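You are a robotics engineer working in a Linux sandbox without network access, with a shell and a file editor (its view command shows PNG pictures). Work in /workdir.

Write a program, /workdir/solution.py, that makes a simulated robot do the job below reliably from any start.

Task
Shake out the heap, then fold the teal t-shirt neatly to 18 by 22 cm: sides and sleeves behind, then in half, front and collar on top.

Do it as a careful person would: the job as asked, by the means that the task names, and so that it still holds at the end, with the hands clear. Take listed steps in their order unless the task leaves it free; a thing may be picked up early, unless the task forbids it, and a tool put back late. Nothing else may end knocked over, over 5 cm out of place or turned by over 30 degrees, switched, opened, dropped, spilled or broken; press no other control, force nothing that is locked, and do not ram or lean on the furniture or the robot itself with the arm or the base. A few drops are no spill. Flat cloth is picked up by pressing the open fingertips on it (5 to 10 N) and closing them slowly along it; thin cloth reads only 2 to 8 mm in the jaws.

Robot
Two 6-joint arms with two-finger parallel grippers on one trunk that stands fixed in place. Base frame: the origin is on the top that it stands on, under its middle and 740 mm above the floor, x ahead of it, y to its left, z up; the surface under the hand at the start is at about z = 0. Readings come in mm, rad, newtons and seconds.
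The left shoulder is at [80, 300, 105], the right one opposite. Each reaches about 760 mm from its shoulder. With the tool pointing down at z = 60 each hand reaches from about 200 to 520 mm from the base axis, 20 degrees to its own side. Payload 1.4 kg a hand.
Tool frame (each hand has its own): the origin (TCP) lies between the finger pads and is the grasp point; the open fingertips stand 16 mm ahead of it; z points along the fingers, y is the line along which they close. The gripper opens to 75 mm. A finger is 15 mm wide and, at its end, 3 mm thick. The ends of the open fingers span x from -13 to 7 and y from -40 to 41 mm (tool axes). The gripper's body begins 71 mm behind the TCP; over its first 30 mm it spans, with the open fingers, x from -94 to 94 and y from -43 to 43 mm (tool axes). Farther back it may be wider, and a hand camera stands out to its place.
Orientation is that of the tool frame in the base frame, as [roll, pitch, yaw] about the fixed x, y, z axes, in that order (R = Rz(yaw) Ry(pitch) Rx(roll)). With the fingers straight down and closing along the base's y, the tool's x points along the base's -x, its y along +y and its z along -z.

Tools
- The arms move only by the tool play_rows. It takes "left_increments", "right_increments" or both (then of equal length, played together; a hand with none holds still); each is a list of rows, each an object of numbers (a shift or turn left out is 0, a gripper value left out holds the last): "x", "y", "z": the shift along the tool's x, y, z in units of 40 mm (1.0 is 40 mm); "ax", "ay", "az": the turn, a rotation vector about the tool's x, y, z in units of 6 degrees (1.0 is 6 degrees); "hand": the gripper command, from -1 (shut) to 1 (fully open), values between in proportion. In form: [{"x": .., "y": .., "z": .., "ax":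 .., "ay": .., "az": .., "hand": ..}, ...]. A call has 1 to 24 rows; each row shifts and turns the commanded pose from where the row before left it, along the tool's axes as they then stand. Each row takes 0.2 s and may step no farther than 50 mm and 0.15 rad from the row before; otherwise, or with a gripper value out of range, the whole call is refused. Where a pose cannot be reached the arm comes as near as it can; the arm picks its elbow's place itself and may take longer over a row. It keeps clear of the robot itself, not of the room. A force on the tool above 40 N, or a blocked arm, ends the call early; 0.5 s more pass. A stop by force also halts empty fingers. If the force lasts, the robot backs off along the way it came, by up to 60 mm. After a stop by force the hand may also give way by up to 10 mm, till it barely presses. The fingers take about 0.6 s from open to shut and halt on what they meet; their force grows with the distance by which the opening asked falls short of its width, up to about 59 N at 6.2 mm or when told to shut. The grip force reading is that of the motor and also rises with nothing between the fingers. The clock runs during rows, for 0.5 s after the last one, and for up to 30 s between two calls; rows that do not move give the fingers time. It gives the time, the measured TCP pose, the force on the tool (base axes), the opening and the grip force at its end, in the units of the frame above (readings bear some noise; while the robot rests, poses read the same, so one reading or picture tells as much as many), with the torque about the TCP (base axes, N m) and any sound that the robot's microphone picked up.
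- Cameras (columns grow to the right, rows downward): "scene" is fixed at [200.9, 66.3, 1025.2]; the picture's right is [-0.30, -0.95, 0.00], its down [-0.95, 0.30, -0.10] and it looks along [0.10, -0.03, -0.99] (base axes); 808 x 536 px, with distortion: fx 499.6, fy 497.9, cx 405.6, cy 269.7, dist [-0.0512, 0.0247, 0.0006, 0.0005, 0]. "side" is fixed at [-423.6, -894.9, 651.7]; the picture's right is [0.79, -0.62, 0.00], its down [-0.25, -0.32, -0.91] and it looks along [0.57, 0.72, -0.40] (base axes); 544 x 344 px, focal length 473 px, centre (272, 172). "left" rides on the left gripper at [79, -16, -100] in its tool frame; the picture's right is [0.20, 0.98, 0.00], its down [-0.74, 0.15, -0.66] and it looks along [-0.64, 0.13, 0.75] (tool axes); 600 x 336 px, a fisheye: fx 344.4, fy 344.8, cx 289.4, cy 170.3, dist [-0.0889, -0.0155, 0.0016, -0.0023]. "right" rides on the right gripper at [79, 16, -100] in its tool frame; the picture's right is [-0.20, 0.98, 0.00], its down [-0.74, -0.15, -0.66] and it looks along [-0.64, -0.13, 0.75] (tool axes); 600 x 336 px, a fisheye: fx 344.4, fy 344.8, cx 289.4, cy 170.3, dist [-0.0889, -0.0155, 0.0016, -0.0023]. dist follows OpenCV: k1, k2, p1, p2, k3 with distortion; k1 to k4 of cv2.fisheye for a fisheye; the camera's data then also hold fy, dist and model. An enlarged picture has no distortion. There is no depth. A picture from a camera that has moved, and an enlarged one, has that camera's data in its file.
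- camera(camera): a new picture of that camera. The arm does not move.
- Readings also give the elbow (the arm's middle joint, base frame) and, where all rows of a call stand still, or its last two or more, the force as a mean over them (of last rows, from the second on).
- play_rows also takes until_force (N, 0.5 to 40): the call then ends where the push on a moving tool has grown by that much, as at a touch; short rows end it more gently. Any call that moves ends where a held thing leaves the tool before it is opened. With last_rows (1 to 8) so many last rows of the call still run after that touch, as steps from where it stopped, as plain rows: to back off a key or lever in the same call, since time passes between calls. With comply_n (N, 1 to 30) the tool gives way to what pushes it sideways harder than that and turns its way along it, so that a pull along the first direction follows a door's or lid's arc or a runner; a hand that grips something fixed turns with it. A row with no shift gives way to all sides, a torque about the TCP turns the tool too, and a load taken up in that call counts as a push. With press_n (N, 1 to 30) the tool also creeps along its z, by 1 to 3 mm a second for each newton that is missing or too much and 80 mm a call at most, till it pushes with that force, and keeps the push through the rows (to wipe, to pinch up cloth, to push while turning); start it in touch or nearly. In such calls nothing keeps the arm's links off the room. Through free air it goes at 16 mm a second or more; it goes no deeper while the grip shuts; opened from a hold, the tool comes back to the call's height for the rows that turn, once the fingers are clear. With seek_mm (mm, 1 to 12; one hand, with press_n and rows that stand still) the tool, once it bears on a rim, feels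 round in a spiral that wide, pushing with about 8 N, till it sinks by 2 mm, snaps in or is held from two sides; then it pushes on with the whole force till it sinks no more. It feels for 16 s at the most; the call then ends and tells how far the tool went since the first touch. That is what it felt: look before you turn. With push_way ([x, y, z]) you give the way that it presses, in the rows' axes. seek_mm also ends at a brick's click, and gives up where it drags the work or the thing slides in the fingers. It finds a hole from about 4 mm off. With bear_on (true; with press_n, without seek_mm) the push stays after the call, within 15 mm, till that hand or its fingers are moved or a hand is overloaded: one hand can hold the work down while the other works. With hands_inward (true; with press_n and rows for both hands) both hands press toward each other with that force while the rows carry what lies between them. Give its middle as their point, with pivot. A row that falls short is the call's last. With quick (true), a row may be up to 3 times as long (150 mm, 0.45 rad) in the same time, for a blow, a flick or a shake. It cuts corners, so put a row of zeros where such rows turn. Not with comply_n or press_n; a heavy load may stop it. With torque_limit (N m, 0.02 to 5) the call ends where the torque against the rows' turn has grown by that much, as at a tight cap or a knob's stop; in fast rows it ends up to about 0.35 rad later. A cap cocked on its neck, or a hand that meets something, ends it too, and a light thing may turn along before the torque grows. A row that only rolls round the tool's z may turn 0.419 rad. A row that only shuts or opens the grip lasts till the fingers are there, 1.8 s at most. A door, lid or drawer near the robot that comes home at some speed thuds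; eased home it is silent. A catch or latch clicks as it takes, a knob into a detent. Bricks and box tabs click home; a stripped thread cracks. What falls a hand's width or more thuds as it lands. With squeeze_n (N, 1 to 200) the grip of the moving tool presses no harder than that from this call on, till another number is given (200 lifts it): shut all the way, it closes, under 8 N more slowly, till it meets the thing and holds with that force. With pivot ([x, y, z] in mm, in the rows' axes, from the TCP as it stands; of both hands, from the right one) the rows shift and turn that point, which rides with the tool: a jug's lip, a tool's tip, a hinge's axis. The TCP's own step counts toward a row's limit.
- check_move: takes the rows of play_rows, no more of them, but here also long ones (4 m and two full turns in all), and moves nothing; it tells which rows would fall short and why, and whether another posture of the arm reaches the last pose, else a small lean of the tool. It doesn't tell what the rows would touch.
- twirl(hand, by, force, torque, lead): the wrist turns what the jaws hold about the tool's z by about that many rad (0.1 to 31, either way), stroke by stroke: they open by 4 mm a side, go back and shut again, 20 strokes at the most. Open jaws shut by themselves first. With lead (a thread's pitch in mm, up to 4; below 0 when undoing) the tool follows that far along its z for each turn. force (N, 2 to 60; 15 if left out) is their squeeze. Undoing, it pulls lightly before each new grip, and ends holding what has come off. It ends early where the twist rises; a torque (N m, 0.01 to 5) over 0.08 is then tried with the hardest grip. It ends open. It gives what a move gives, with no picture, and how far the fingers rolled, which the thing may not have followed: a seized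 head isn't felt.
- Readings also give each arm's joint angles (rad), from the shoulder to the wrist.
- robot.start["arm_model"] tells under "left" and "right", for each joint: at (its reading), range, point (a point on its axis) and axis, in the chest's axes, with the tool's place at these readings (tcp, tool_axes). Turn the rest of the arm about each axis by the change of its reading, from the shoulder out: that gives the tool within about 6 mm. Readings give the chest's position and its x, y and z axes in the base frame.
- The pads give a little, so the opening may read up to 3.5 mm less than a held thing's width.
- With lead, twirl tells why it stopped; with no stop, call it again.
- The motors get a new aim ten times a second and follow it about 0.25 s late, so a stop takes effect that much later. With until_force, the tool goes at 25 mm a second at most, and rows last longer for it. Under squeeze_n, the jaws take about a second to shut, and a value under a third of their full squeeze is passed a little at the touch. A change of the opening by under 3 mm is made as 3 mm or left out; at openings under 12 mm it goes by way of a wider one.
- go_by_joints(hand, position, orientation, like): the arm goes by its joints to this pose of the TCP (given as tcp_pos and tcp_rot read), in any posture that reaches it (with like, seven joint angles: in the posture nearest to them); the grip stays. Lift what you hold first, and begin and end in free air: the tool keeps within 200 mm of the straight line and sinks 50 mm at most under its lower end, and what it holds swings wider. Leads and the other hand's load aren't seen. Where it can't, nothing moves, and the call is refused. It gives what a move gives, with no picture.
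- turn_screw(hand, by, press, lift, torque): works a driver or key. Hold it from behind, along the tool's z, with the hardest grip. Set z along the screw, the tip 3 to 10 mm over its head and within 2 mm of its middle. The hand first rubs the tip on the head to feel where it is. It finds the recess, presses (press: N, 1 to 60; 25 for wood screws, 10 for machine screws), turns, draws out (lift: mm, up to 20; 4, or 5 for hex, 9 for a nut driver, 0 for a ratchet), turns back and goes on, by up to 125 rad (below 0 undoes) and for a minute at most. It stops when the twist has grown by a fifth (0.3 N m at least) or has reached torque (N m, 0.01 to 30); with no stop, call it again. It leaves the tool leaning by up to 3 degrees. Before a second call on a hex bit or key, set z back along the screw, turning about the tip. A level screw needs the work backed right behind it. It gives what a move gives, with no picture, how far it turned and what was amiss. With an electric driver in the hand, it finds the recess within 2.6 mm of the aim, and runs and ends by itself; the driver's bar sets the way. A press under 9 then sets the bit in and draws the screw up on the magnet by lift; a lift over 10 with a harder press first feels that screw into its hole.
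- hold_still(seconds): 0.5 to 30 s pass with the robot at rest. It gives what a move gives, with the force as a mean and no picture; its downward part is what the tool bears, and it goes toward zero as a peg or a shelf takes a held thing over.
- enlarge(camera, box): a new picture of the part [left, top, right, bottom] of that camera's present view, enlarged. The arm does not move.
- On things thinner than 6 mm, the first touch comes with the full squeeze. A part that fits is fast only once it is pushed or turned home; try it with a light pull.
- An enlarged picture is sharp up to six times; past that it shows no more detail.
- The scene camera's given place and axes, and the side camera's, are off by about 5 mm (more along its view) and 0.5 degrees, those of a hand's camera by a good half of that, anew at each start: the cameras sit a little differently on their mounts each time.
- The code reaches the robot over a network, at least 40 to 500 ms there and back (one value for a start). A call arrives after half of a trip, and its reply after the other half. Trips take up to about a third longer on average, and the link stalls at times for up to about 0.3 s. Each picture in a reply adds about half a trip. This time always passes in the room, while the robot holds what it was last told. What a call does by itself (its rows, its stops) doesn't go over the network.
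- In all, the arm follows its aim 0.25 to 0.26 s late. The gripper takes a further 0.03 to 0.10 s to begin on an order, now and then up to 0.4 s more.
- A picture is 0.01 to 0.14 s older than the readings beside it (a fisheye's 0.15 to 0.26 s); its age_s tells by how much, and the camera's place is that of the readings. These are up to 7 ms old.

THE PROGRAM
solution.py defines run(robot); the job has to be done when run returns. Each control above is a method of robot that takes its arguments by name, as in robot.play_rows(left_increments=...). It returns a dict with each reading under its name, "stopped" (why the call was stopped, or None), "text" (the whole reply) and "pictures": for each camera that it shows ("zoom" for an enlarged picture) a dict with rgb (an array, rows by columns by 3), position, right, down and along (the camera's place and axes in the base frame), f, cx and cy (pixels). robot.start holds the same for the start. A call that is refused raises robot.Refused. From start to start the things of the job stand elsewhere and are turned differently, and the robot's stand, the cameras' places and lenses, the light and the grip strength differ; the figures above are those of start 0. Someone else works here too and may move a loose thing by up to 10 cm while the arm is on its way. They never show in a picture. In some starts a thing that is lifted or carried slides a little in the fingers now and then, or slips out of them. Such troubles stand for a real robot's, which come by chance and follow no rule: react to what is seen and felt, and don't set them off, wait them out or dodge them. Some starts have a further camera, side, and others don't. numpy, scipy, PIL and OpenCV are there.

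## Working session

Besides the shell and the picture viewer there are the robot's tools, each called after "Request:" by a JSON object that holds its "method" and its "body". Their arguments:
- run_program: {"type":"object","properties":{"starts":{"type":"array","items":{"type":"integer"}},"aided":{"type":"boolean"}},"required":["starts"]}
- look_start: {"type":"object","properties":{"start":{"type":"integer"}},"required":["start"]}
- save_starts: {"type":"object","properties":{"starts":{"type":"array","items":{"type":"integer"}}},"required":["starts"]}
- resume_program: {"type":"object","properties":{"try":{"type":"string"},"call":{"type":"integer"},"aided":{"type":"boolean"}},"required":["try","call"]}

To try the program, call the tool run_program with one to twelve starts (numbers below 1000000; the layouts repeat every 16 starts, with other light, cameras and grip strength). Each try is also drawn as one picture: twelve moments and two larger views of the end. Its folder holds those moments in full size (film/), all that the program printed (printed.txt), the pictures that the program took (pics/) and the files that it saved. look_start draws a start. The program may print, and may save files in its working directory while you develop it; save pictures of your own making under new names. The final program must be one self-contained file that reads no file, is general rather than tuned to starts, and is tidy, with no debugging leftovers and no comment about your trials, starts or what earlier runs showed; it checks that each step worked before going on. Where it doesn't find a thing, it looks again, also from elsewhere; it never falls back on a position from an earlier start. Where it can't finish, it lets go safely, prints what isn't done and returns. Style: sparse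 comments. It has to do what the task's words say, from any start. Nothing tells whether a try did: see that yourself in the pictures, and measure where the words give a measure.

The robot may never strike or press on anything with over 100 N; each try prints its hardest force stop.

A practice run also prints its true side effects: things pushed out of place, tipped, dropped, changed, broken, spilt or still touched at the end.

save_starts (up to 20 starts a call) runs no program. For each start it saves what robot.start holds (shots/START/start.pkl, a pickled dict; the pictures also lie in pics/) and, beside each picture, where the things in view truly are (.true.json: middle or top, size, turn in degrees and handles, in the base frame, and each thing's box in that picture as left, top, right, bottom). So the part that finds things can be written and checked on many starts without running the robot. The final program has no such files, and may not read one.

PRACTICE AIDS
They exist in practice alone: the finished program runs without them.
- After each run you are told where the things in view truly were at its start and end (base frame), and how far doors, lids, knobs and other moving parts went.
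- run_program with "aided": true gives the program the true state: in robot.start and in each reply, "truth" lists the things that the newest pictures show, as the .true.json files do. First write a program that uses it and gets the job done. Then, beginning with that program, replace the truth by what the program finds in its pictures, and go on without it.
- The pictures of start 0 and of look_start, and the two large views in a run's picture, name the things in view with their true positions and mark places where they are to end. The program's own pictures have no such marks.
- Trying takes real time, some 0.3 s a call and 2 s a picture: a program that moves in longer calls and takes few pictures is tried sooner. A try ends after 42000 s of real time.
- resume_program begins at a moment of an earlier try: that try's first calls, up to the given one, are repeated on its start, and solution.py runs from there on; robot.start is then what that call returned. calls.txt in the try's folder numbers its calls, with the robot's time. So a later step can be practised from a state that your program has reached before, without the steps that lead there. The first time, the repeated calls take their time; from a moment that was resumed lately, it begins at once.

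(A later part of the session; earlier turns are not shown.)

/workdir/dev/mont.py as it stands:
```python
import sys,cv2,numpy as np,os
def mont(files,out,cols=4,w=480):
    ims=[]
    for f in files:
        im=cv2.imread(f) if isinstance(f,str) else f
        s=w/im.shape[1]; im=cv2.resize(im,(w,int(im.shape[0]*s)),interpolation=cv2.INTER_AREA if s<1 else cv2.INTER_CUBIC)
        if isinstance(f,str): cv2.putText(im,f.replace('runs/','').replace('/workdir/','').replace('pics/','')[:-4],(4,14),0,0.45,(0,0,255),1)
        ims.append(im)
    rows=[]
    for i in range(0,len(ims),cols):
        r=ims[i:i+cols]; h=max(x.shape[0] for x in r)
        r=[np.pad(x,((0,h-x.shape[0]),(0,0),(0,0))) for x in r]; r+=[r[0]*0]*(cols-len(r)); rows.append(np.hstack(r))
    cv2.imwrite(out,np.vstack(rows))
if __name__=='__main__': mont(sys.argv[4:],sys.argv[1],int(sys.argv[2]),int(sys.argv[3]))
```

Request:
{"method": "run_program", "body": {"starts": [2,3,4,7,8,10,11,13], "aided": true}}

```text
start 2: the program ran to its end; ended at 176 s after 92 calls; force stops 0; side effects: tee is still touched; picture: runs/026_start2/film.png
truly, at the start (base frame, mm): teal t-shirt middle [167.0, 102.0, 32.0], its own corners (two of the hem, then the upper outer ends) [[201.0, 117.0, 2.0], [168.0, 66.0, 1.0], [158.0, 7.0, 1.0], [144.0, 161.0, 1.0]], the middle of its top edge [144.0, 86.0, 61.0], 19% lying open; beige diamond middle [240.0, 517.0, 8.0], turned 86.0 degrees; beige diamond middle [165.0, 517.0, 8.0], turned 112.0 degrees; beige diamond middle [240.0, 602.0, 8.0], turned 110.0 degrees; black diamond middle [90.0, 517.0, 17.0], turned 74.0 degrees; black diamond middle [165.0, 602.0, 17.0], turned 69.0 degrees; gold diamond middle [90.0, 602.0, 13.0], turned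 116.0 degrees
truly, at the end (base frame, mm): teal t-shirt middle [248.0, 137.0, 26.0], its own corners (two of the hem, then the upper outer ends) [[152.0, 152.0, 2.0], [348.0, -5.0, 2.0], [126.0, -65.0, 8.0], [286.0, 310.0, 88.0]], the middle of its top edge [271.0, 136.0, 10.0], 40% lying open; beige diamond middle [240.0, 517.0, 8.0], turned 86.0 degrees; beige diamond middle [165.0, 517.0, 8.0], turned 112.0 degrees; black diamond middle [90.0, 517.0, 17.0], turned 74.0 degrees; beige diamond middle [240.0, 602.0, 8.0], turned 110.0 degrees; black diamond middle [165.0, 602.0, 17.0], turned 69.0 degrees; gold diamond middle [90.0, 602.0, 13.0], turned 116.0 degrees

start 3: the program ran to its end; ended at 178 s after 82 calls; force stops 0; side effects: none; picture: runs/026_start3/film.png
truly, at the start (base frame, mm): teal t-shirt middle [181.0, -108.0, 32.0], its own corners (two of the hem, then the upper outer ends) [[152.0, -131.0, 2.0], [171.0, -74.0, 1.0], [165.0, -13.0, 1.0], [218.0, -159.0, 1.0]], the middle of its top edge [200.0, -87.0, 61.0], 19% lying open; black diamond middle [210.0, -517.0, 17.0], turned -106.0 degrees; beige diamond middle [135.0, -517.0, 8.0], turned -68.0 degrees; gold diamond middle [210.0, -602.0, 13.0], turned -64.0 degrees; black diamond middle [135.0, -602.0, 17.0], turned -111.0 degrees; beige diamond middle [60.0, -517.0, 8.0], turned -94.0 degrees
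truly, at the end (base frame, mm): teal t-shirt middle [445.0, 22.0, 14.0], its own corners (two of the hem, then the upper outer ends) [[284.0, -150.0, 2.0], [325.0, 158.0, 12.0], [459.0, 122.0, 48.0], [455.0, -171.0, 2.0]], the middle of its top edge [441.0, 72.0, 27.0], 49% lying open; black diamond middle [210.0, -517.0, 17.0], turned -106.0 degrees; beige diamond middle [135.0, -517.0, 8.0], turned -68.0 degrees; gold diamond middle [210.0, -602.0, 13.0], turned -64.0 degrees; black diamond middle [135.0, -602.0, 17.0], turned -111.0 degrees; beige diamond middle [60.0, -517.0, 8.0], turned -94.0 degrees; beige diamond middle [60.0, -602.0, 8.0], turned -70.0 degrees

start 4: the program ran to its end; ended at 125 s after 78 calls; force stops 0; side effects: none; picture: runs/026_start4/film.png
truly, at the start (base frame, mm): teal t-shirt middle [280.0, -130.0, 32.0], its own corners (two of the hem, then the upper outer ends) [[256.0, -158.0, 2.0], [264.0, -99.0, 1.0], [247.0, -41.0, 1.0], [327.0, -174.0, 1.0]], the middle of its top edge [294.0, -106.0, 61.0], 19% lying open; black diamond middle [260.0, -567.0, 17.0], turned -106.0 degrees; beige diamond middle [185.0, -567.0, 8.0], turned -68.0 degrees; gold diamond middle [260.0, -652.0, 13.0], turned -64.0 degrees; beige diamond middle [110.0, -567.0, 8.0], turned -94.0 degrees; black diamond middle [185.0, -652.0, 17.0], turned -111.0 degrees
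truly, at the end (base frame, mm): teal t-shirt middle [209.0, 13.0, 15.0], its own corners (two of the hem, then the upper outer ends) [[71.0, -27.0, 22.0], [86.0, 29.0, 13.0], [248.0, 80.0, 16.0], [267.0, -69.0, 14.0]], the middle of its top edge [131.0, 21.0, 16.0], 28% lying open; black diamond middle [260.0, -567.0, 17.0], turned -106.0 degrees; beige diamond middle [185.0, -567.0, 8.0], turned -68.0 degrees; beige diamond middle [110.0, -567.0, 8.0], turned -94.0 degrees; gold diamond middle [260.0, -652.0, 13.0], turned -64.0 degrees; black diamond middle [185.0, -652.0, 17.0], turned -111.0 degrees; beige diamond middle [110.0, -652.0, 8.0], turned -70.0 degrees

start 7: the program ran to its end; ended at 145 s after 75 calls; force stops 0; side effects: none; picture: runs/026_start7/film.png
truly, at the start (base frame, mm): teal t-shirt middle [280.0, -149.0, 32.0], its own corners (two of the hem, then the upper outer ends) [[252.0, -174.0, 2.0], [268.0, -116.0, 1.0], [260.0, -56.0, 1.0], [319.0, -199.0, 1.0]], the middle of its top edge [297.0, -128.0, 61.0], 19% lying open; black diamond middle [260.0, -567.0, 17.0], turned -106.0 degrees; gold diamond middle [260.0, -652.0, 13.0], turned -64.0 degrees
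truly, at the end (base frame, mm): teal t-shirt middle [204.0, 23.0, 14.0], its own corners (two of the hem, then the upper outer ends) [[65.0, 10.0, 17.0], [81.0, 34.0, 17.0], [257.0, 118.0, 8.0], [247.0, -32.0, 17.0]], the middle of its top edge [126.0, 23.0, 15.0], 29% lying open; black diamond middle [260.0, -567.0, 17.0], turned -106.0 degrees; beige diamond middle [185.0, -567.0, 8.0], turned -68.0 degrees; beige diamond middle [110.0, -567.0, 8.0], turned -94.0 degrees; gold diamond middle [260.0, -652.0, 13.0], turned -64.0 degrees; black diamond middle [185.0, -652.0, 17.0], turned -111.0 degrees; beige diamond middle [110.0, -652.0, 8.0], turned -70.0 degrees

start 8: the program ran to its end; ended at 124 s after 74 calls; force stops 0; side effects: none; picture: runs/026_start8/film.png
truly, at the start (base frame, mm): teal t-shirt middle [247.0, -126.0, 32.0], its own corners (two of the hem, then the upper outer ends) [[230.0, -159.0, 2.0], [224.0, -100.0, 1.0], [194.0, -47.0, 1.0], [302.0, -158.0, 1.0]], the middle of its top edge [256.0, -99.0, 61.0], 19% lying open; black diamond middle [260.0, -567.0, 17.0], turned -106.0 degrees; beige diamond middle [185.0, -567.0, 8.0], turned -68.0 degrees; gold diamond middle [260.0, -652.0, 13.0], turned -64.0 degrees; beige diamond middle [110.0, -567.0, 8.0], turned -94.0 degrees
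truly, at the end (base frame, mm): teal t-shirt middle [213.0, 14.0, 15.0], its own corners (two of the hem, then the upper outer ends) [[65.0, -25.0, 15.0], [87.0, 28.0, 11.0], [260.0, 92.0, 10.0], [257.0, -77.0, 19.0]], the middle of its top edge [143.0, 11.0, 7.0], 29% lying open; black diamond middle [260.0, -567.0, 17.0], turned -106.0 degrees; beige diamond middle [185.0, -567.0, 8.0], turned -68.0 degrees; beige diamond middle [110.0, -567.0, 8.0], turned -94.0 degrees; gold diamond middle [260.0, -652.0, 13.0], turned -64.0 degrees; black diamond middle [185.0, -652.0, 17.0], turned -111.0 degrees; beige diamond middle [110.0, -652.0, 8.0], turned -70.0 degrees

start 10: the program ran to its end; ended at 177 s after 82 calls; force stops 0; side effects: tee is still touched; picture: runs/026_start10/film.png
truly, at the start (base frame, mm): teal t-shirt middle [201.0, -148.0, 32.0], its own corners (two of the hem, then the upper outer ends) [[169.0, -168.0, 2.0], [195.0, -113.0, 1.0], [197.0, -53.0, 1.0], [231.0, -204.0, 1.0]], the middle of its top edge [222.0, -130.0, 61.0], 19% lying open; black diamond middle [210.0, -517.0, 17.0], turned -106.0 degrees; beige diamond middle [135.0, -517.0, 8.0], turned -68.0 degrees; gold diamond middle [210.0, -602.0, 13.0], turned -64.0 degrees; beige diamond middle [60.0, -517.0, 8.0], turned -94.0 degrees
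truly, at the end (base frame, mm): teal t-shirt middle [459.0, -29.0, 21.0], its own corners (two of the hem, then the upper outer ends) [[320.0, -218.0, 11.0], [498.0, -173.0, 34.0], [426.0, 150.0, 42.0], [469.0, -175.0, 24.0]], the middle of its top edge [426.0, 67.0, 14.0], 33% lying open; black diamond middle [210.0, -517.0, 17.0], turned -106.0 degrees; beige diamond middle [135.0, -517.0, 8.0], turned -68.0 degrees; gold diamond middle [210.0, -602.0, 13.0], turned -64.0 degrees; beige diamond middle [60.0, -517.0, 8.0], turned -94.0 degrees

start 11: the program ran to its end; ended at 138 s after 84 calls; force stops 0; side effects: none; picture: runs/026_start11/film.png
truly, at the start (base frame, mm): teal t-shirt middle [243.0, -85.0, 32.0], its own corners (two of the hem, then the upper outer ends) [[232.0, -120.0, 2.0], [216.0, -62.0, 1.0], [179.0, -13.0, 1.0], [303.0, -108.0, 1.0]], the middle of its top edge [248.0, -57.0, 61.0], 19% lying open; black diamond middle [210.0, -517.0, 17.0], turned -106.0 degrees; beige diamond middle [135.0, -517.0, 8.0], turned -68.0 degrees; gold diamond middle [210.0, -602.0, 13.0], turned -64.0 degrees; black diamond middle [135.0, -602.0, 17.0], turned -111.0 degrees; beige diamond middle [60.0, -517.0, 8.0], turned -94.0 degrees
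truly, at the end (base frame, mm): teal t-shirt middle [201.0, 22.0, 15.0], its own corners (two of the hem, then the upper outer ends) [[59.0, 11.0, 15.0], [67.0, 42.0, 19.0], [246.0, 67.0, 9.0], [264.0, -47.0, 19.0]], the middle of its top edge [133.0, 39.0, 20.0], 29% lying open; black diamond middle [210.0, -517.0, 17.0], turned -106.0 degrees; beige diamond middle [135.0, -517.0, 8.0], turned -68.0 degrees; gold diamond middle [210.0, -602.0, 13.0], turned -64.0 degrees; black diamond middle [135.0, -602.0, 17.0], turned -111.0 degrees; beige diamond middle [60.0, -517.0, 8.0], turned -94.0 degrees; beige diamond middle [60.0, -602.0, 8.0], turned -70.0 degrees

start 13: the program ran to its end; ended at 119 s after 63 calls; force stops 0; side effects: none; picture: runs/026_start13/film.png
truly, at the start (base frame, mm): teal t-shirt middle [261.0, -135.0, 32.0], its own corners (two of the hem, then the upper outer ends) [[231.0, -157.0, 2.0], [251.0, -101.0, 1.0], [248.0, -40.0, 1.0], [296.0, -187.0, 1.0]], the middle of its top edge [280.0, -114.0, 61.0], 19% lying open; black diamond middle [260.0, -567.0, 17.0], turned -106.0 degrees; gold diamond middle [260.0, -652.0, 13.0], turned -64.0 degrees; beige diamond middle [110.0, -567.0, 8.0], turned -94.0 degrees; black diamond middle [185.0, -652.0, 17.0], turned -111.0 degrees
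truly, at the end (base frame, mm): teal t-shirt middle [299.0, 7.0, 10.0], its own corners (two of the hem, then the upper outer ends) [[78.0, -42.0, 19.0], [91.0, 45.0, 18.0], [419.0, 35.0, 12.0], [359.0, -93.0, 10.0]], the middle of its top edge [491.0, -14.0, 2.0], 47% lying open; black diamond middle [260.0, -567.0, 17.0], turned -106.0 degrees; beige diamond middle [185.0, -567.0, 8.0], turned -68.0 degrees; beige diamond middle [110.0, -567.0, 8.0], turned -94.0 degrees; gold diamond middle [260.0, -652.0, 13.0], turned -64.0 degrees; black diamond middle [185.0, -652.0, 17.0], turned -111.0 degrees; beige diamond middle [110.0, -652.0, 8.0], turned -70.0 degrees
```

```bash
cd /workdir; for s in 4 7 8 11 13; do echo "=== $s"; grep -v "^#[0-9]* \[" runs/026_start$s/log.txt | grep -v "pinch" | cut -c1-260; done
```

```text
=== 4
began 02:46:57 /workdir/runs/026_start4 {'wide': (21, -1), 'low': 28, 'gap': 28, 'wipe': (-28, 6), 'long': 19}
#2    v01_take_hold area 26813 print 65 open 0.19 top 97.0 [[256, -158, 2], [264, -99, 1], [247, -41, 1], [327, -174, 1], [294, -106, 61]]
#9    v02_take_tail area 51975 print 12 open 0.38 top 132.0 [[208, -112, 8], [237, 91, 2], [284, 303, 91], [292, 33, 11], [335, 258, 2]]
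#17    v03_spread area 52902 print 725 open 0.34 top 93.0 [[442, -217, 62], [370, -24, 7], [473, 216, 47], [341, -40, 1], [454, 169, 4]]
fit 0.80750716 226.24325635212261
#19    v04_regrip area 47620 print 247 open 0.35 top 93.0 [[459, -237, 2], [370, -23, 7], [473, 216, 47], [343, -42, 1], [452, 174, 3]]
#28    v05_spread area 67178 print 15 open 0.44 top 93.0 [[277, -118, 4], [361, 155, 5], [473, 177, 50], [456, -183, 62], [452, 58, 28]]
fit 0.9923297 186.8098070313798
#30    v06_take_hold area 69856 print 0 open 0.48 top 42.0 [[277, -118, 4], [361, 155, 5], [464, 165, 16], [467, -182, 11], [454, 61, 31]]
#38    v07_lay_by_hem area 107319 print 0 open 0.87 top 23.0 [[77, -148, 11], [96, 145, 3], [401, 168, 1], [386, -114, 1], [494, 10, 2]]
#40    v08_lay_by_hem area 132472 print 0 open 0.9 top 23.0 [[74, -149, 7], [90, 148, 5], [401, 168, 1], [386, -114, 1], [494, 10, 2]]
flat? [83.55  2.6 ] [1.   0.01] 423.08405892007397 155.08027794184753 3.406831968618903 181.0205676854173
#42    v09_fold_side area 132486 print 0 open 0.9 top 23.0 [[74, -149, 7], [90, 148, 5], [401, 168, 1], [386, -114, 1], [494, 10, 2]]
frame [83.55  2.5 ] [1.   0.01] 424.0538412091197
   edge {'left': np.float64(193.2327607640084), 'right': np.float64(154.09933083068276)} line {'left': 88.0, 'right': 88.0}
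#50    v10_fold_side area 60359 print 0 open 0.7 top 46.0 [[67, -143, 5], [86, 50, 27], [402, 64, 14], [382, -112, 1], [492, 12, 2]]
#52    v11_fold_side area 102492 print 5 open 0.7 top 43.0 [[68, -143, 5], [85, 36, 14], [407, 59, 16], [382, -112, 1], [492, 12, 2]]
frame [70.95 11.79] [ 1.   -0.01] 435.6665604843742
   crease left [75. 77. 80. 83. 85. 86. 87. 87. 86. 86. 86. 86. 88. 89. 89. 88.]
   edge {'right': np.float64(180.497453314903), 'left': np.float64(152.38843949003015)} line {'right': np.float64(88.27309429076395), 'left': np.float64(94.47451380637392)}
#60    v12_fold_side area 44139 print 5 open 0.5 top 51.0 [[78, -50, 47], [84, 27, 13], [404, 55, 16], [386, -69, 13], [488, 8, 2]]
#62    v13_take_shoulders area 72228 print 9 open 0.5 top 43.0 [[64, -24, 23], [83, 28, 12], [404, 55, 16], [386, -66, 16], [488, 8, 2]]
frame [66.47  2.07] [1.   0.01] 437.27773817331285
   crease left [77. 78. 81. 85. 86. 88. 88. 87. 87. 86. 86. 86. 86. 87. 88. 86.]
   crease right [88. 87. 83. 85. 85. 85. 86. 86. 86. 86. 85. 85. 87. 89. 90. 88.]
#69    v14_fold_in_half area 70510 print 3 open 0.49 top 42.0 [[78, -21, 23], [95, 31, 12], [420, 60, 16], [402, -67, 18], [501, 10, 2]]
hem [79.3   5.13] [1.   0.01]
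#72    v15_fold_in_half area 19321 print 697 open 0.28 top 52.0 [[75, -26, 23], [89, 26, 12], [248, 80, 16], [268, -69, 16], [171, 14, 35]]
excess {'left': np.float64(-10.090748778057003), 'right': np.float64(5.1046137180689595)}
#75    v16_fold_in_half area 19346 print 698 open 0.28 top 52.0 [[72, -24, 22], [86, 28, 12], [247, 80, 16], [265, -69, 18], [155, 15, 37]]
excess {'left': np.float64(-23.862035591291885), 'right': np.float64(0.5905611948486094)}
#77    v17_check_packet area 33671 print 462 open 0.28 top 42.0 [[71, -27, 22], [86, 29, 13], [248, 80, 16], [267, -69, 14], [131, 21, 16]]
folded 187.7480010986328 231.08299255371094 0.9529940636053833 4624 71.7007670809734
=== 7
began 02:46:58 /workdir/runs/026_start7 {'wide': (21, -1), 'low': 28, 'gap': 28, 'wipe': (-28, 6), 'long': 19}
#2    v01_take_hold area 25227 print 127 open 0.19 top 97.0 [[252, -174, 2], [268, -116, 1], [260, -56, 1], [319, -199, 1], [297, -128, 61]]
#9    v02_take_tail area 51110 print 0 open 0.34 top 136.0 [[174, -63, 4], [232, 97, 1], [291, 308, 95], [279, 41, 1], [333, 259, 2]]
#17    v03_spread area 48829 print 107 open 0.32 top 104.0 [[450, -205, 56], [377, -33, 13], [479, 207, 59], [360, -66, 1], [484, 152, 2]]
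fit 0.689479 213.63445208369828
#19    v04_regrip area 49192 print 27 open 0.34 top 104.0 [[449, -217, 2], [380, -34, 15], [479, 207, 59], [362, -68, 1], [483, 155, 2]]
#28    v05_spread area 65335 print 0 open 0.43 top 97.0 [[295, -125, 2], [393, 160, 1], [478, 181, 59], [463, -184, 62], [460, 55, 28]]
fit 0.94832534 187.69514021319569
#30    v06_take_hold area 69009 print 0 open 0.48 top 48.0 [[295, -125, 2], [393, 160, 1], [456, 166, 11], [478, -196, 10], [466, 51, 29]]
#38    v07_lay_by_hem area 104572 print 0 open 0.87 top 28.0 [[81, -150, 11], [87, 134, 1], [390, 151, 1], [379, -132, 7], [491, 27, 2]]
#40    v08_lay_by_hem area 130760 print 0 open 0.89 top 27.0 [[78, -153, 2], [86, 139, 2], [390, 151, 1], [379, -132, 7], [491, 27, 2]]
flat? [79.13  3.94] [1.   0.05] 423.1323628513176 153.600157478041 4.085822244835157 177.1481910614169
#42    v09_fold_side area 130771 print 0 open 0.89 top 27.0 [[78, -153, 2], [86, 139, 2], [390, 151, 1], [379, -132, 7], [491, 27, 2]]
frame [79.1   4.01] [1.   0.05] 423.0750931639822
   edge {'left': np.float64(177.49990506410413), 'right': np.float64(154.27549349169072)} line {'left': 88.0, 'right': 88.0}
#50    v10_fold_side area 69585 print 0 open 0.72 top 53.0 [[70, -147, 2], [89, 57, 31], [395, 108, 13], [376, -132, 6], [490, 29, 2]]
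#52    v11_fold_side area 104956 print 127 open 0.72 top 49.0 [[70, -147, 2], [90, 28, 22], [404, 109, 19], [376, -132, 6], [490, 29, 2]]
frame [69.6  10.54] [1.   0.04] 431.590785675506
   crease left [78. 80. 84. 88. 88. 89. 90. 92. 93. 93. 93. 94. 95. 96. 98. 96.]
   edge {'right': np.float64(195.84244690430043), 'left': np.float64(152.05859569933904)} line {'right': np.float64(80.39775222235265), 'left': np.float64(91.49253475761189)}
#60    v12_fold_side area 34938 print 37 open 0.49 top 49.0 [[66, -41, 35], [86, 19, 21], [399, 105, 19], [375, -29, 11], [484, 24, 2]]
#62    v13_take_shoulders area 70320 print 130 open 0.49 top 49.0 [[69, -6, 27], [86, 19, 21], [399, 105, 19], [375, -27, 13], [484, 24, 2]]
frame [65.    9.81] [1.   0.05] 430.53062329492684
   crease left [70. 72. 77. 81. 81. 82. 83. 85. 86. 87. 87. 88. 90. 90. 92. 90.]
   crease right [79. 78. 78. 80. 80. 80. 83. 86. 86. 86. 86. 88. 91. 92. 92. 95.]
#69    v14_fold_in_half area 67858 print 39 open 0.49 top 45.0 [[81, 4, 23], [99, 23, 20], [415, 108, 20], [392, -28, 13], [500, 26, 2]]
hem [78.   15.15] [1.   0.03]
    ? arms apart (12, 'row', 18, 'balls', 5, 5)
    ? arms apart (14, 'row', 15, 'balls', 5, 5)
#72    v15_fold_in_half area 18443 print 696 open 0.27 top 57.0 [[70, 6, 17], [85, 31, 18], [253, 121, 9], [250, -32, 17], [181, 26, 42]]
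excess {'left': np.float64(-28.160201250617092), 'right': np.float64(-5.4185951558558045)}
    ? arms apart (12, 'row', 2, 'balls', 5, 5)
#74    v16_check_packet area 36060 print 1124 open 0.29 top 40.0 [[65, 10, 17], [81, 34, 17], [257, 118, 8], [247, -32, 17], [126, 23, 15]]
folded 190.9828643798828 231.97500610351562 0.9417367560090588 3633 64.0
=== 8
began 02:47:27 /workdir/runs/026_start8 {'wide': (21, -1), 'low': 28, 'gap': 28, 'wipe': (-28, 6), 'long': 19}
#2    v01_take_hold area 26871 print 0 open 0.19 top 97.0 [[230, -159, 2], [224, -100, 1], [194, -47, 1], [302, -158, 1], [256, -99, 61]]
#9    v02_take_tail area 50928 print 0 open 0.36 top 129.0 [[231, -127, 2], [213, 56, 4], [285, 307, 89], [268, -2, 1], [282, 237, 2]]
#16    v03_spread area 55114 print 14 open 0.37 top 95.0 [[442, -215, 69], [379, -75, 6], [472, 210, 54], [331, -83, 1], [448, 144, 2]]
fit 0.7208854 212.66846568278157
#18    v04_regrip area 57253 print 0 open 0.4 top 96.0 [[458, -239, 2], [379, -75, 6], [472, 210, 55], [331, -83, 1], [447, 144, 2]]
#27    v05_spread area 72810 print 0 open 0.48 top 93.0 [[280, -141, 5], [341, 140, 4], [471, 190, 59], [455, -197, 69], [454, 41, 30]]
fit 0.9558964 197.69649660964268
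#29    v06_take_hold area 75541 print 0 open 0.52 top 48.0 [[281, -141, 5], [341, 140, 4], [457, 167, 13], [474, -202, 12], [455, 42, 34]]
#37    v07_lay_by_hem area 111088 print 0 open 0.86 top 23.0 [[82, -143, 8], [102, 151, 10], [387, 158, 1], [375, -111, 6], [496, 16, 2]]
#39    v08_lay_by_hem area 133921 print 0 open 0.9 top 23.0 [[81, -150, 2], [92, 151, 9], [387, 158, 1], [375, -111, 6], [496, 16, 2]]
flat? [81.34  4.23] [1.   0.03] 429.1858233297659 155.32580394189415 4.011820454518755 180.9300442003891
#41    v09_fold_side area 133934 print 0 open 0.9 top 23.0 [[81, -150, 2], [92, 151, 9], [387, 158, 1], [375, -111, 6], [496, 16, 2]]
frame [81.34  4.23] [1.   0.03] 429.1858233297659
   edge {'left': np.float64(195.2027949751677), 'right': np.float64(154.82352457828983)} line {'left': 88.0, 'right': 88.0}
#49    v10_fold_side area 66590 print 0 open 0.71 top 43.0 [[70, -136, 2], [90, 41, 34], [383, 97, 23], [369, -107, 6], [492, 19, 2]]
#51    v11_fold_side area 106166 print 0 open 0.71 top 36.0 [[70, -136, 2], [89, 35, 15], [389, 93, 21], [369, -107, 6], [492, 19, 2]]
frame [70.44 17.2 ] [1. 0.] 436.5926686803988
   crease left [ 80.  82.  85.  87.  88.  89.  90.  90.  92.  93.  94.  94.  96.  97. 100. 100.]
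   edge {'right': np.float64(181.4113956464738), 'left': np.float64(152.24042790363237)} line {'right': np.float64(80.0), 'left': np.float64(92.70781919076363)}
#59    v12_fold_side area 42023 print 0 open 0.52 top 47.0 [[68, -31, 22], [92, 29, 13], [389, 88, 21], [366, -63, 16], [491, 15, 2]]
#61    v13_take_shoulders area 75346 print 0 open 0.52 top 41.0 [[70, -26, 18], [92, 29, 13], [389, 88, 21], [366, -62, 16], [491, 15, 2]]
frame [72.24  8.87] [1.   0.02] 433.9893424269835
   crease left [83. 84. 86. 88. 88. 89. 89. 90. 90. 91. 91. 93. 94. 94. 96. 95.]
   crease right [78. 82. 84. 85. 89. 90. 91. 91. 92. 92. 92. 93. 94. 95. 91. 87.]
#68    v14_fold_in_half area 72365 print 0 open 0.51 top 41.0 [[79, -21, 15], [101, 31, 13], [402, 88, 21], [376, -62, 17], [501, 13, 2]]
hem [80.7  13.08] [1.   0.01]
    ? arms apart (13, 'row', 18, 'balls', 5, 5)
#71    v15_fold_in_half area 24473 print 1540 open 0.28 top 51.0 [[67, -24, 14], [90, 29, 13], [258, 93, 10], [254, -78, 18], [161, 12, 35]]
excess {'left': np.float64(-7.0155832459291805), 'right': np.float64(-13.695991451381202)}
    ? arms apart (13, 'row', 2, 'balls', 5, 5)
#73    v16_check_packet area 39477 print 1376 open 0.29 top 44.0 [[65, -25, 15], [87, 28, 11], [260, 92, 10], [257, -77, 19], [143, 11, 7]]
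folded 198.2344512939453 238.6511993408203 0.9318121904251041 3067 63.788713735268246
=== 11
began 02:47:26 /workdir/runs/026_start11 {'wide': (21, -1), 'low': 28, 'gap': 28, 'wipe': (-28, 6), 'long': 19}
#2    v01_take_hold area 26775 print 0 open 0.19 top 97.0 [[232, -120, 2], [216, -62, 1], [179, -13, 1], [303, -108, 1], [248, -57, 61]]
   ! ['stopped in row 11 (left hand): the held thing left the tool; the commanded pose is now the measured one']
setback: a move ended early: stopped in row 11 (left hand): the held thing left the tool; the commanded pose is now the measured one
#10    v02_take_hold area 48657 print 0 open 0.35 top 50.0 [[236, -199, 2], [294, -134, 11], [229, 157, 7], [301, -159, 1], [271, 42, 2]]
#17    v03_take_tail area 58896 print 0 open 0.41 top 120.0 [[191, -76, 2], [298, 34, 6], [275, 297, 79], [309, -55, 1], [307, 183, 2]]
#24    v04_spread area 45134 print 128 open 0.3 top 90.0 [[455, -212, 63], [382, -79, 5], [462, 204, 30], [387, -143, 1], [435, 106, 2]]
fit 0.7224488 211.40348972516088
#26    v05_regrip area 47227 print 18 open 0.34 top 78.0 [[441, -223, 2], [382, -79, 5], [462, 204, 30], [388, -143, 1], [434, 108, 2]]
#34    v06_spread area 74133 print 2 open 0.48 top 80.0 [[297, -155, 7], [316, 151, 3], [462, 188, 34], [457, -199, 57], [452, 33, 19]]
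fit 0.968372 201.33821906955154
#36    v07_take_hold area 78086 print 0 open 0.53 top 42.0 [[297, -155, 7], [316, 151, 3], [456, 175, 11], [478, -205, 7], [451, 33, 18]]
#44    v08_lay_by_hem area 112656 print 0 open 0.89 top 26.0 [[59, -145, 9], [93, 169, 0], [408, 171, 1], [369, -122, 1], [484, 0, 2]]
#46    v09_lay_by_hem area 135894 print 0 open 0.92 top 26.0 [[61, -145, 2], [78, 160, 1], [398, 176, 1], [367, -121, 1], [480, 6, 2]]
flat? [65.28  3.39] [ 1.   -0.01] 429.2618304374684 157.96128312014497 2.4395438291558804 181.52399242978635
#48    v10_fold_side area 135886 print 0 open 0.92 top 26.0 [[61, -145, 2], [78, 160, 1], [398, 176, 1], [367, -121, 1], [480, 6, 2]]
frame [65.32  3.32] [ 1.   -0.01] 429.23248731815806
   edge {'left': np.float64(204.55686633198025), 'right': np.float64(158.19711373995466)} line {'left': 88.0, 'right': 88.0}
#56    v11_fold_side area 65844 print 0 open 0.71 top 44.0 [[50, -134, 2], [76, 61, 40], [395, 61, 11], [360, -115, 1], [475, 11, 2]]
#58    v12_fold_side area 104273 print 21 open 0.71 top 41.0 [[50, -134, 2], [61, 39, 19], [398, 57, 18], [360, -115, 1], [475, 11, 2]]
frame [57.82 13.27] [ 1.   -0.02] 431.20676936948877
   crease left [85. 87. 88. 89. 89. 89. 90. 89. 90. 90. 91. 91. 92. 94. 95. 90.]
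   edge {'right': np.float64(180.52536148141365), 'left': np.float64(155.38361680685986)} line {'right': np.float64(83.2523964759773), 'left': np.float64(89.22310158447085)}
#66    v13_fold_side area 39467 print 34 open 0.47 top 52.0 [[58, -33, 30], [60, 34, 18], [395, 52, 18], [364, -74, 22], [471, 6, 2]]
#68    v14_take_shoulders area 70501 print 55 open 0.5 top 41.0 [[54, 13, 15], [62, 40, 19], [395, 52, 17], [365, -72, 24], [471, 6, 2]]
frame [54.99 21.55] [ 1.   -0.04] 430.286252678991
   crease left [78. 80. 81. 82. 83. 84. 84. 84. 85. 85. 86. 86. 87. 89. 91. 84.]
   crease right [79. 80. 79. 81. 83. 83. 84. 85. 85. 84. 84. 85. 89. 89. 89. 88.]
#75    v15_fold_in_half area 67223 print 38 open 0.47 top 42.0 [[81, 17, 15], [89, 43, 19], [427, 47, 16], [396, -73, 32], [498, 0, 2]]
hem [81.18 22.74] [ 1.   -0.07]
    ? arms apart (9, 'row', 18, 'balls', 5, 5)
    ? arms apart (14, 'row', 15, 'balls', 5, 5)
#78    v16_fold_in_half area 22215 print 1251 open 0.27 top 56.0 [[70, 23, 15], [79, 51, 19], [264, 52, 9], [252, -62, 21], [197, 22, 39]]
excess {'left': np.float64(6.363348730003242), 'right': np.float64(-42.408017497953935)}
    ? arms apart (3, 'row', 2, 'balls', 5, 5)
    ? arms apart (9, 'row', 0, 'balls', 5, 5)
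#81    v17_fold_in_half area 22325 print 1433 open 0.27 top 56.0 [[66, 22, 15], [76, 49, 19], [259, 54, 9], [251, -60, 21], [196, 24, 31]]
excess {'left': np.float64(0.35562404756530164), 'right': np.float64(-20.591671688778085)}
    ? arms apart (3, 'row', 2, 'balls', 5, 5)
#83    v18_check_packet area 38382 print 1371 open 0.29 top 45.0 [[59, 11, 15], [67, 42, 19], [246, 67, 9], [264, -47, 19], [133, 39, 20]]
folded 195.2947235107422 238.43362426757812 0.9271160483183968 2789 56.32051136131489
Traceback (most recent call last):
  File "solution.py", line 1103, in run
    try: experiment(Job(Spy(robot)))
         ~~~~~~~~~~^^^^^^^^^^^^^^^^^
  File "solution.py", line 1111, in experiment
    job.fold_in_half()
    ~~~~~~~~~~~~~~~~^^
  File "solution.py", line 982, in fold_in_half
    self.check_packet()
    ~~~~~~~~~~~~~~~~~^^
  File "solution.py", line 992, in check_packet
    raise Setback("its front is not on top")
<run_path>.Setback: its front is not on top

=== 13
began 02:46:58 /workdir/runs/026_start13 {'wide': (21, -1), 'low': 28, 'gap': 28, 'wipe': (-28, 6), 'long': 19}
#2    v01_take_hold area 25921 print 17 open 0.19 top 97.0 [[231, -157, 2], [251, -101, 1], [248, -40, 1], [296, -187, 1], [280, -114, 61]]
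#9    v02_take_tail area 48213 print 0 open 0.34 top 128.0 [[288, -137, 2], [237, 25, 20], [291, 290, 97], [282, -14, 1], [312, 225, 2]]
#17    v03_spread area 46374 print 0 open 0.32 top 91.0 [[435, -229, 63], [382, -66, 12], [470, 206, 57], [373, -102, 1], [454, 139, 2]]
fit 0.6956077 226.8487456866617
#19    v04_regrip area 47025 print 0 open 0.35 top 91.0 [[449, -238, 8], [382, -63, 12], [469, 206, 57], [374, -100, 1], [453, 144, 2]]
#28    v05_spread area 68751 print 0 open 0.47 top 91.0 [[283, -142, 2], [356, 159, 7], [476, 179, 54], [455, -197, 57], [457, 47, 20]]
fit 0.9213805 201.25863968205823
#30    v06_take_hold area 72004 print 0 open 0.5 top 58.0 [[283, -142, 2], [356, 159, 7], [462, 149, 7], [477, -212, 11], [455, 40, 23]]
#38    v07_lay_by_hem area 111921 print 0 open 0.87 top 25.0 [[88, -150, 4], [104, 156, 0], [425, 165, 3], [375, -122, 1], [503, -8, 2]]
#40    v08_lay_by_hem area 132183 print 0 open 0.9 top 24.0 [[85, -151, 2], [96, 153, 2], [425, 165, 3], [375, -122, 1], [503, -8, 2]]
flat? [84.8   5.57] [ 1.   -0.03] 427.8816906625768 152.50853724827508 5.677179768696433 176.2593388930466
#42    v09_fold_side area 132172 print 0 open 0.9 top 24.0 [[85, -151, 2], [96, 153, 2], [425, 165, 3], [375, -122, 1], [503, -8, 2]]
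frame [84.78  5.35] [ 1.   -0.03] 427.9158157441589
   edge {'left': np.float64(201.9202932248691), 'right': np.float64(153.9439196005511)} line {'left': 88.0, 'right': 88.0}
#50    v10_fold_side area 59436 print 3 open 0.68 top 42.0 [[75, -141, 2], [95, 51, 34], [420, 41, 11], [373, -120, 1], [500, -5, 2]]
#52    v11_fold_side area 100421 print 0 open 0.68 top 46.0 [[75, -141, 2], [92, 27, 19], [423, 38, 12], [373, -120, 1], [500, -5, 2]]
frame [79.08 13.06] [ 1.   -0.05] 432.1336003741659
   crease left [73. 74. 76. 79. 81. 82. 83. 84. 85. 86. 86. 87. 89. 90. 91. 91.]
   edge {'right': np.float64(176.8006585561132), 'left': np.float64(146.840822382148)} line {'right': np.float64(87.12778024267676), 'left': np.float64(96.0)}
#60    v12_fold_side area 37290 print 1 open 0.47 top 57.0 [[83, -62, 35], [90, 18, 17], [421, 36, 12], [372, -95, 9], [497, -7, 2]]
#62    v13_take_shoulders area 66941 print 0 open 0.47 top 46.0 [[78, -42, 19], [91, 45, 18], [419, 35, 12], [359, -93, 10], [491, -14, 2]]
frame [79.85 48.27] [ 0.99 -0.16] 425.5164186816828
   crease left [61. 64. 67. 71. 74. 76. 79. 81. 83. 85. 86. 89. 92. 94. 96.]
Traceback (most recent call last):
  File "solution.py", line 1103, in run
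    try: experiment(Job(Spy(robot)))
         ~~~~~~~~~~^^^^^^^^^^^^^^^^^
  File "solution.py", line 1111, in experiment
    job.fold_in_half()
    ~~~~~~~~~~~~~~~~^^
  File "solution.py", line 963, in fold_in_half
    arms, frame = self.arms, self.take_shoulders()
                             ~~~~~~~~~~~~~~~~~~~^^
  File "solution.py", line 957, in take_shoulders
    view, frame = self.inspect(SIDES)
                  ~~~~~~~~~~~~^^^^^^^
  File "solution.py", line 919, in inspect
    raise Setback(f"the {side} side is not folded straight")
<run_path>.Setback: the left side is not folded straight
```

```bash
cd /workdir; python3 dev/mont.py /tmp/m.png 3 620 $(for s in 4 7 8 11 13; do ls runs/026_start$s/z*.jpg | tail -1; done)
```

```text
(no output)
```

View /tmp/m.png

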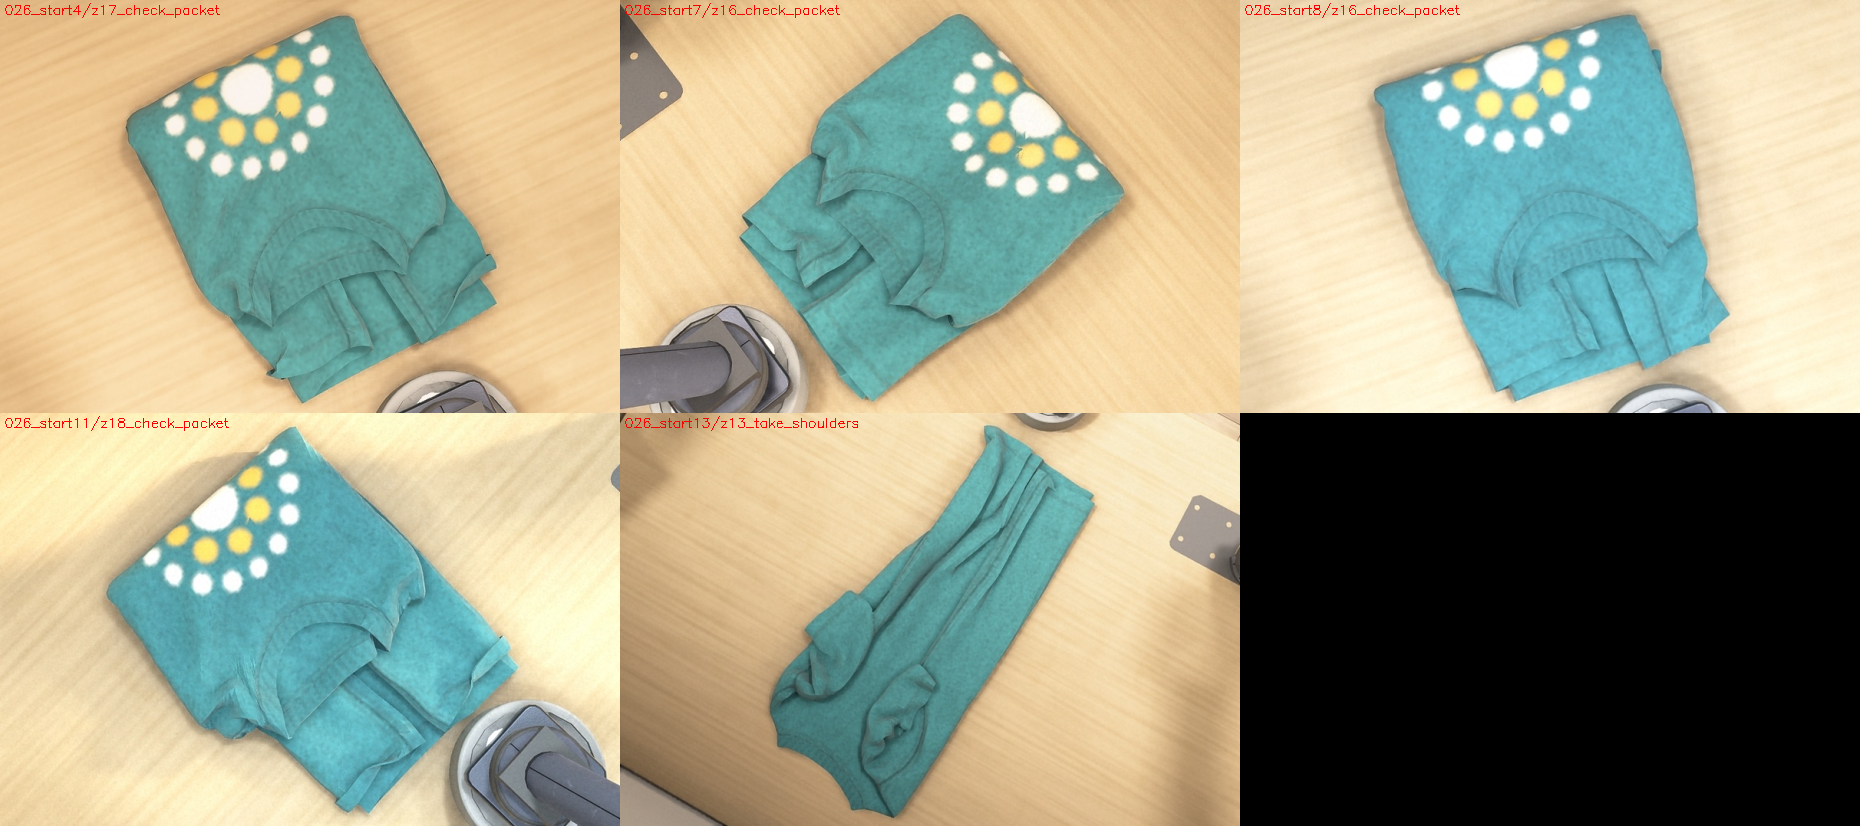

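```bash
cd /workdir; for s in 3 10 2; do echo "=== $s"; grep -v "^#[0-9]* \[" runs/026_start$s/log.txt | cut -c1-200 | grep -v "^ *File\|^ *[~^]" ; done
```

```text
=== 3
began 02:46:57 /workdir/runs/026_start3 {'wide': (21, -1), 'low': 28, 'gap': 28, 'wipe': (-28, 6), 'long': 19}
#2    v01_take_hold area 25817 print 0 open 0.19 top 97.0 [[152, -131, 2], [171, -74, 1], [165, -13, 1], [218, -159, 1], [200, -87, 61]]
    pinch left [178.55 -11.39] closing -34 fingers [-0. -0. -1.]
#9    v02_take_tail area 54886 print 0 open 0.37 top 137.0 [[209, -81, 13], [253, 102, 2], [291, 310, 96], [311, 39, 5], [366, 266, 6]]
    pinch right [208.52 -57.01] closing 179 fingers [ 0.  0. -1.]
#18    v03_spread area 47644 print 130 open 0.29 top 109.0 [[438, -219, 66], [385, -29, 6], [473, 215, 62], [367, -36, 1], [474, 167, 2]]
fit 0.72701144 224.39691606188836
#20    v04_regrip area 43786 print 62 open 0.31 top 110.0 [[452, -222, 2], [386, -26, 7], [473, 215, 62], [368, -35, 1], [469, 178, 2]]
    pinch right [383.05 -35.42] closing 124 fingers [ 0.  0. -1.]
#28    v05_spread area 34923 print 0 open 0.26 top 104.0 [[354, -219, 12], [469, -156, 73], [475, 151, 61], [453, -161, 63], [462, 73, 16]]
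fit 0.53224146 159.71137244802372
#32    v06_take_tail area 50073 print 0 open 0.35 top 131.0 [[239, -122, 2], [268, 112, 10], [293, 308, 92], [270, 84, 1], [330, 260, 2]]
    pinch right [239.53 -99.74] closing 165 fingers [ 0.  0. -1.]
#39    v07_spread area 49896 print 0 open 0.3 top 101.0 [[437, -211, 57], [385, -49, 18], [476, 206, 59], [371, -56, 1], [480, 161, 9]]
fit 0.73408234 212.58845695456606
#41    v08_regrip area 46222 print 0 open 0.31 top 101.0 [[444, -218, 5], [386, -49, 17], [476, 206, 60], [371, -56, 1], [482, 166, 7]]
    pinch right [376.09 -61.49] closing 124 fingers [ 0.  0. -1.]
#49    v09_spread area 37971 print 0 open 0.27 top 98.0 [[343, -221, 16], [471, -161, 76], [473, 159, 60], [456, -164, 58], [443, 64, 15]]
fit 0.482653 166.01115818449983
#53    v10_take_tail area 44267 print 0 open 0.31 top 117.0 [[148, -154, 21], [297, -309, 108], [207, -39, 1], [278, -307, 96], [245, -108, 3]]
    pinch left [247.29  -1.74] closing 9 fingers [ 0. -0. -1.]
#60    v11_take_tail area 58747 print 0 open 0.4 top 116.0 [[373, -95, 6], [207, 39, 16], [264, 277, 87], [191, 21, 3], [252, 273, 9]]
    pinch right [380.55 -72.5 ] closing 167 fingers [ 0.  0. -1.]
#68    v12_spread area 51191 print 0 open 0.3 top 92.0 [[437, -218, 67], [375, -65, 11], [427, 204, 47], [347, -42, 1], [447, 173, 7]]
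fit 0.782483 221.30360306479346
#70    v13_regrip area 48858 print 0 open 0.34 top 83.0 [[483, -227, 12], [376, -61, 10], [426, 206, 48], [346, -40, 1], [447, 180, 6]]
    pinch right [357.46 -42.05] closing 122 fingers [ 0.  0. -1.]
#80    v14_spread area 71683 print 0 open 0.48 top 83.0 [[281, -149, 2], [326, 158, 12], [449, 124, 77], [453, -184, 57], [449, 63, 35]]
fit 0.89261734 188.55894988130675
#82    v15_take_hold area 70923 print 0 open 0.49 top 48.0 [[284, -150, 2], [325, 158, 12], [459, 122, 48], [455, -171, 2], [441, 72, 27]]
    pinch left [344.68 140.12] closing 37 fingers [ 0. -0. -1.]
    pinch right [ 304.74 -132.46] closing 128 fingers [ 0.  0. -1.]
Traceback (most recent call last):
<run_path>.Timeout

=== 10
began 02:46:57 /workdir/runs/026_start10 {'wide': (21, -1), 'low': 28, 'gap': 28, 'wipe': (-28, 6), 'long': 19}
#2    v01_take_hold area 27503 print 0 open 0.19 top 97.0 [[169, -168, 2], [195, -113, 1], [197, -53, 1], [231, -204, 1], [222, -130, 61]]
    pinch left [214.61 -54.82] closing -44 fingers [-0. -0. -1.]
#9    v02_take_tail area 47104 print 13 open 0.33 top 140.0 [[195, -56, 11], [233, 104, 2], [289, 308, 95], [299, 44, 5], [303, 276, 12]]
    pinch right [211.53 -41.94] closing 140 fingers [ 0.  0. -1.]
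#18    v03_spread area 50083 print 460 open 0.27 top 110.0 [[440, -218, 49], [373, -9, 9], [467, 211, 60], [364, -44, 1], [479, 165, 5]]
fit 0.7507417 218.09382241834828
#20    v04_regrip area 41748 print 9 open 0.29 top 110.0 [[445, -216, 2], [373, -7, 9], [467, 211, 60], [365, -45, 2], [478, 172, 4]]
    pinch right [382.51 -45.05] closing 114 fingers [ 0.  0. -1.]
#28    v05_spread area 37394 print 0 open 0.26 top 105.0 [[354, -222, 14], [456, -142, 60], [467, 153, 60], [456, -164, 53], [449, 77, 18]]
fit 0.53877544 161.19522784697816
#32    v06_take_tail area 43980 print 0 open 0.31 top 133.0 [[228, -117, 2], [238, 99, 2], [289, 307, 93], [248, 76, 1], [335, 263, 10]]
    pinch right [233.29 -95.68] closing 165 fingers [ 0.  0. -1.]
#40    v07_spread area 49852 print 299 open 0.29 top 103.0 [[449, -227, 57], [370, -11, 10], [472, 221, 61], [368, -46, 1], [476, 173, 11]]
fit 0.7565055 227.94692158242492
#42    v08_regrip area 44667 print 6 open 0.31 top 103.0 [[454, -226, 2], [370, -10, 9], [473, 221, 61], [369, -47, 1], [474, 179, 8]]
    pinch right [380.69 -48.92] closing 126 fingers [ 0.  0. -1.]
#50    v09_spread area 37238 print 0 open 0.26 top 99.0 [[378, -240, 24], [454, -151, 63], [472, 159, 57], [459, -165, 54], [442, 74, 14]]
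fit 0.5309644 166.81641616299225
#54    v10_take_tail area 41295 print 9 open 0.26 top 117.0 [[180, -169, 16], [278, -295, 105], [236, -14, 4], [276, -308, 97], [233, -106, 5]]
    pinch left [269.88  12.91] closing -17 fingers [-0. -0. -1.]
#61    v11_take_tail area 48786 print 0 open 0.33 top 118.0 [[360, -93, 11], [204, 41, 2], [294, 278, 101], [219, 10, 9], [256, 256, 21]]
    pinch right [364.81 -73.66] closing -157 fingers [-0.  0. -1.]
#69    v12_spread area 57548 print 5 open 0.33 top 89.0 [[447, -222, 68], [352, -58, 19], [439, 193, 46], [326, -40, 1], [445, 174, 7]]
fit 0.809432 222.51766791363474
#71    v13_regrip area 51754 print 0 open 0.35 top 84.0 [[462, -224, 3], [352, -57, 19], [440, 194, 45], [326, -41, 1], [450, 179, 9]]
    pinch right [342.54 -44.1 ] closing 114 fingers [ 0.  0. -1.]
#79    v14_spread area 46794 print 0 open 0.29 top 84.0 [[318, -218, 11], [464, -169, 73], [426, 148, 43], [457, -171, 52], [427, 62, 15]]
fit 0.5215163 169.19737989562293
#81    v15_regrip area 47652 print 0 open 0.33 top 79.0 [[320, -218, 11], [498, -173, 34], [426, 149, 42], [469, -175, 24], [426, 67, 13]]
    pinch right [ 334.58 -203.95] closing 146 fingers [ 0.  0. -1.]
Traceback (most recent call last):
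<run_path>.Timeout

=== 2
began 02:46:58 /workdir/runs/026_start2 {'wide': (21, -1), 'low': 28, 'gap': 28, 'wipe': (-28, 6), 'long': 19}
#2    v01_take_hold area 26366 print 1 open 0.19 top 97.0 [[201, 117, 2], [168, 66, 1], [158, 7, 1], [144, 161, 1], [144, 86, 61]]
    pinch left [144.91   8.3 ] closing -47 fingers [-0. -0. -1.]
#9    v02_take_tail area 41369 print 0 open 0.3 top 133.0 [[307, -113, 2], [295, 10, 25], [283, 302, 92], [254, -26, 1], [257, 211, 2]]
    pinch right [303.3  -90.53] closing -167 fingers [-0.  0. -1.]
#18    v03_spread area 54490 print 166 open 0.36 top 96.0 [[433, -240, 55], [310, -11, 6], [440, 225, 58], [293, -61, 1], [359, 168, 4]]
fit 0.7948226 240.7615099656717
#21    v04_regrip area 33865 print 0 open 0.25 top 93.0 [[340, -219, 2], [307, -4, 6], [347, 230, 55], [294, -56, 1], [336, 176, 2]]
    pinch right [304.9  -55.82] closing 119 fingers [ 0.  0. -1.]
#28    v05_spread area 36002 print 197 open 0.28 top 98.0 [[415, -211, 4], [417, -96, 15], [441, 143, 59], [415, -163, 29], [339, 62, 2]]
fit 0.6001917 155.353785715845
#33    v06_take_tail area 48386 print 11 open 0.34 top 132.0 [[255, -126, 23], [230, 5, 33], [286, 298, 93], [258, -25, 9], [207, 217, 2]]
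    pinch right [ 263.49 -110.15] closing 173 fingers [ 0.  0. -1.]
#41    v07_spread area 60532 print 2182 open 0.41 top 96.0 [[435, -236, 67], [387, -74, 21], [442, 217, 59], [268, -63, 2], [340, 168, 3]]
fit 0.84401107 231.6347514225119
#44    v08_regrip area 36252 print 0 open 0.27 top 94.0 [[334, -227, 8], [376, -50, 21], [346, 221, 55], [267, -63, 3], [317, 174, 2]]
    pinch right [282.48 -58.46] closing 133 fingers [ 0.  0. -1.]
#54    v09_spread area 69461 print 0 open 0.46 top 97.0 [[281, -149, 2], [253, 152, 10], [441, 190, 56], [431, -204, 35], [370, 55, 19]]
fit 0.9846448 201.86788490923607
#57    v10_take_hold area 51264 print 586 open 0.39 top 47.0 [[281, -148, 2], [253, 150, 10], [348, 202, 32], [336, -185, 1], [333, 60, 10]]
    pinch left [ 345.93 -184.29] closing -11 fingers [-0.11 -0.55 -0.83]
#64    v11_take_tail area 46441 print 71 open 0.32 top 127.0 [[315, 78, 25], [357, -49, 14], [200, -65, 14], [287, 307, 94], [258, 140, 9]]
    pinch right [195.9  -46.54] closing 158 fingers [ 0.  0. -1.]
setback: the right hand holds no cloth
#76    v12_take_tail area 62586 print 8 open 0.43 top 128.0 [[142, 125, 2], [350, -17, 2], [165, -74, 1], [286, 308, 93], [268, 131, 10]]
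    pinch right [176.65 -60.52] closing 167 fingers [ 0.  0. -1.]
setback: the right hand caught no cloth
#84    v13_take_tail area 63451 print 52 open 0.43 top 126.0 [[117, 129, 2], [347, -32, 2], [158, -72, 4], [285, 307, 90], [267, 131, 10]]
    pinch right [172.46 -57.48] closing 168 fingers [ 0.  0. -1.]
setback: the right hand caught no cloth
#92    v14_take_tail area 59246 print 461 open 0.4 top 126.0 [[152, 152, 2], [348, -5, 2], [126, -65, 8], [286, 310, 88], [271, 136, 10]]
    pinch right [144.48 -50.38] closing 159 fingers [ 0.  0. -1.]
Traceback (most recent call last):
<run_path>.Timeout
```

```bash
cd /workdir; python3 dev/mont.py /tmp/m3.png 5 390 runs/026_start3/v*.jpg; python3 dev/mont.py /tmp/m10.png 5 390 runs/026_start10/v*.jpg; python3 dev/mont.py /tmp/m2.png 5 390 runs/026_start2/v*.jpg
```

```text
(no output)
```

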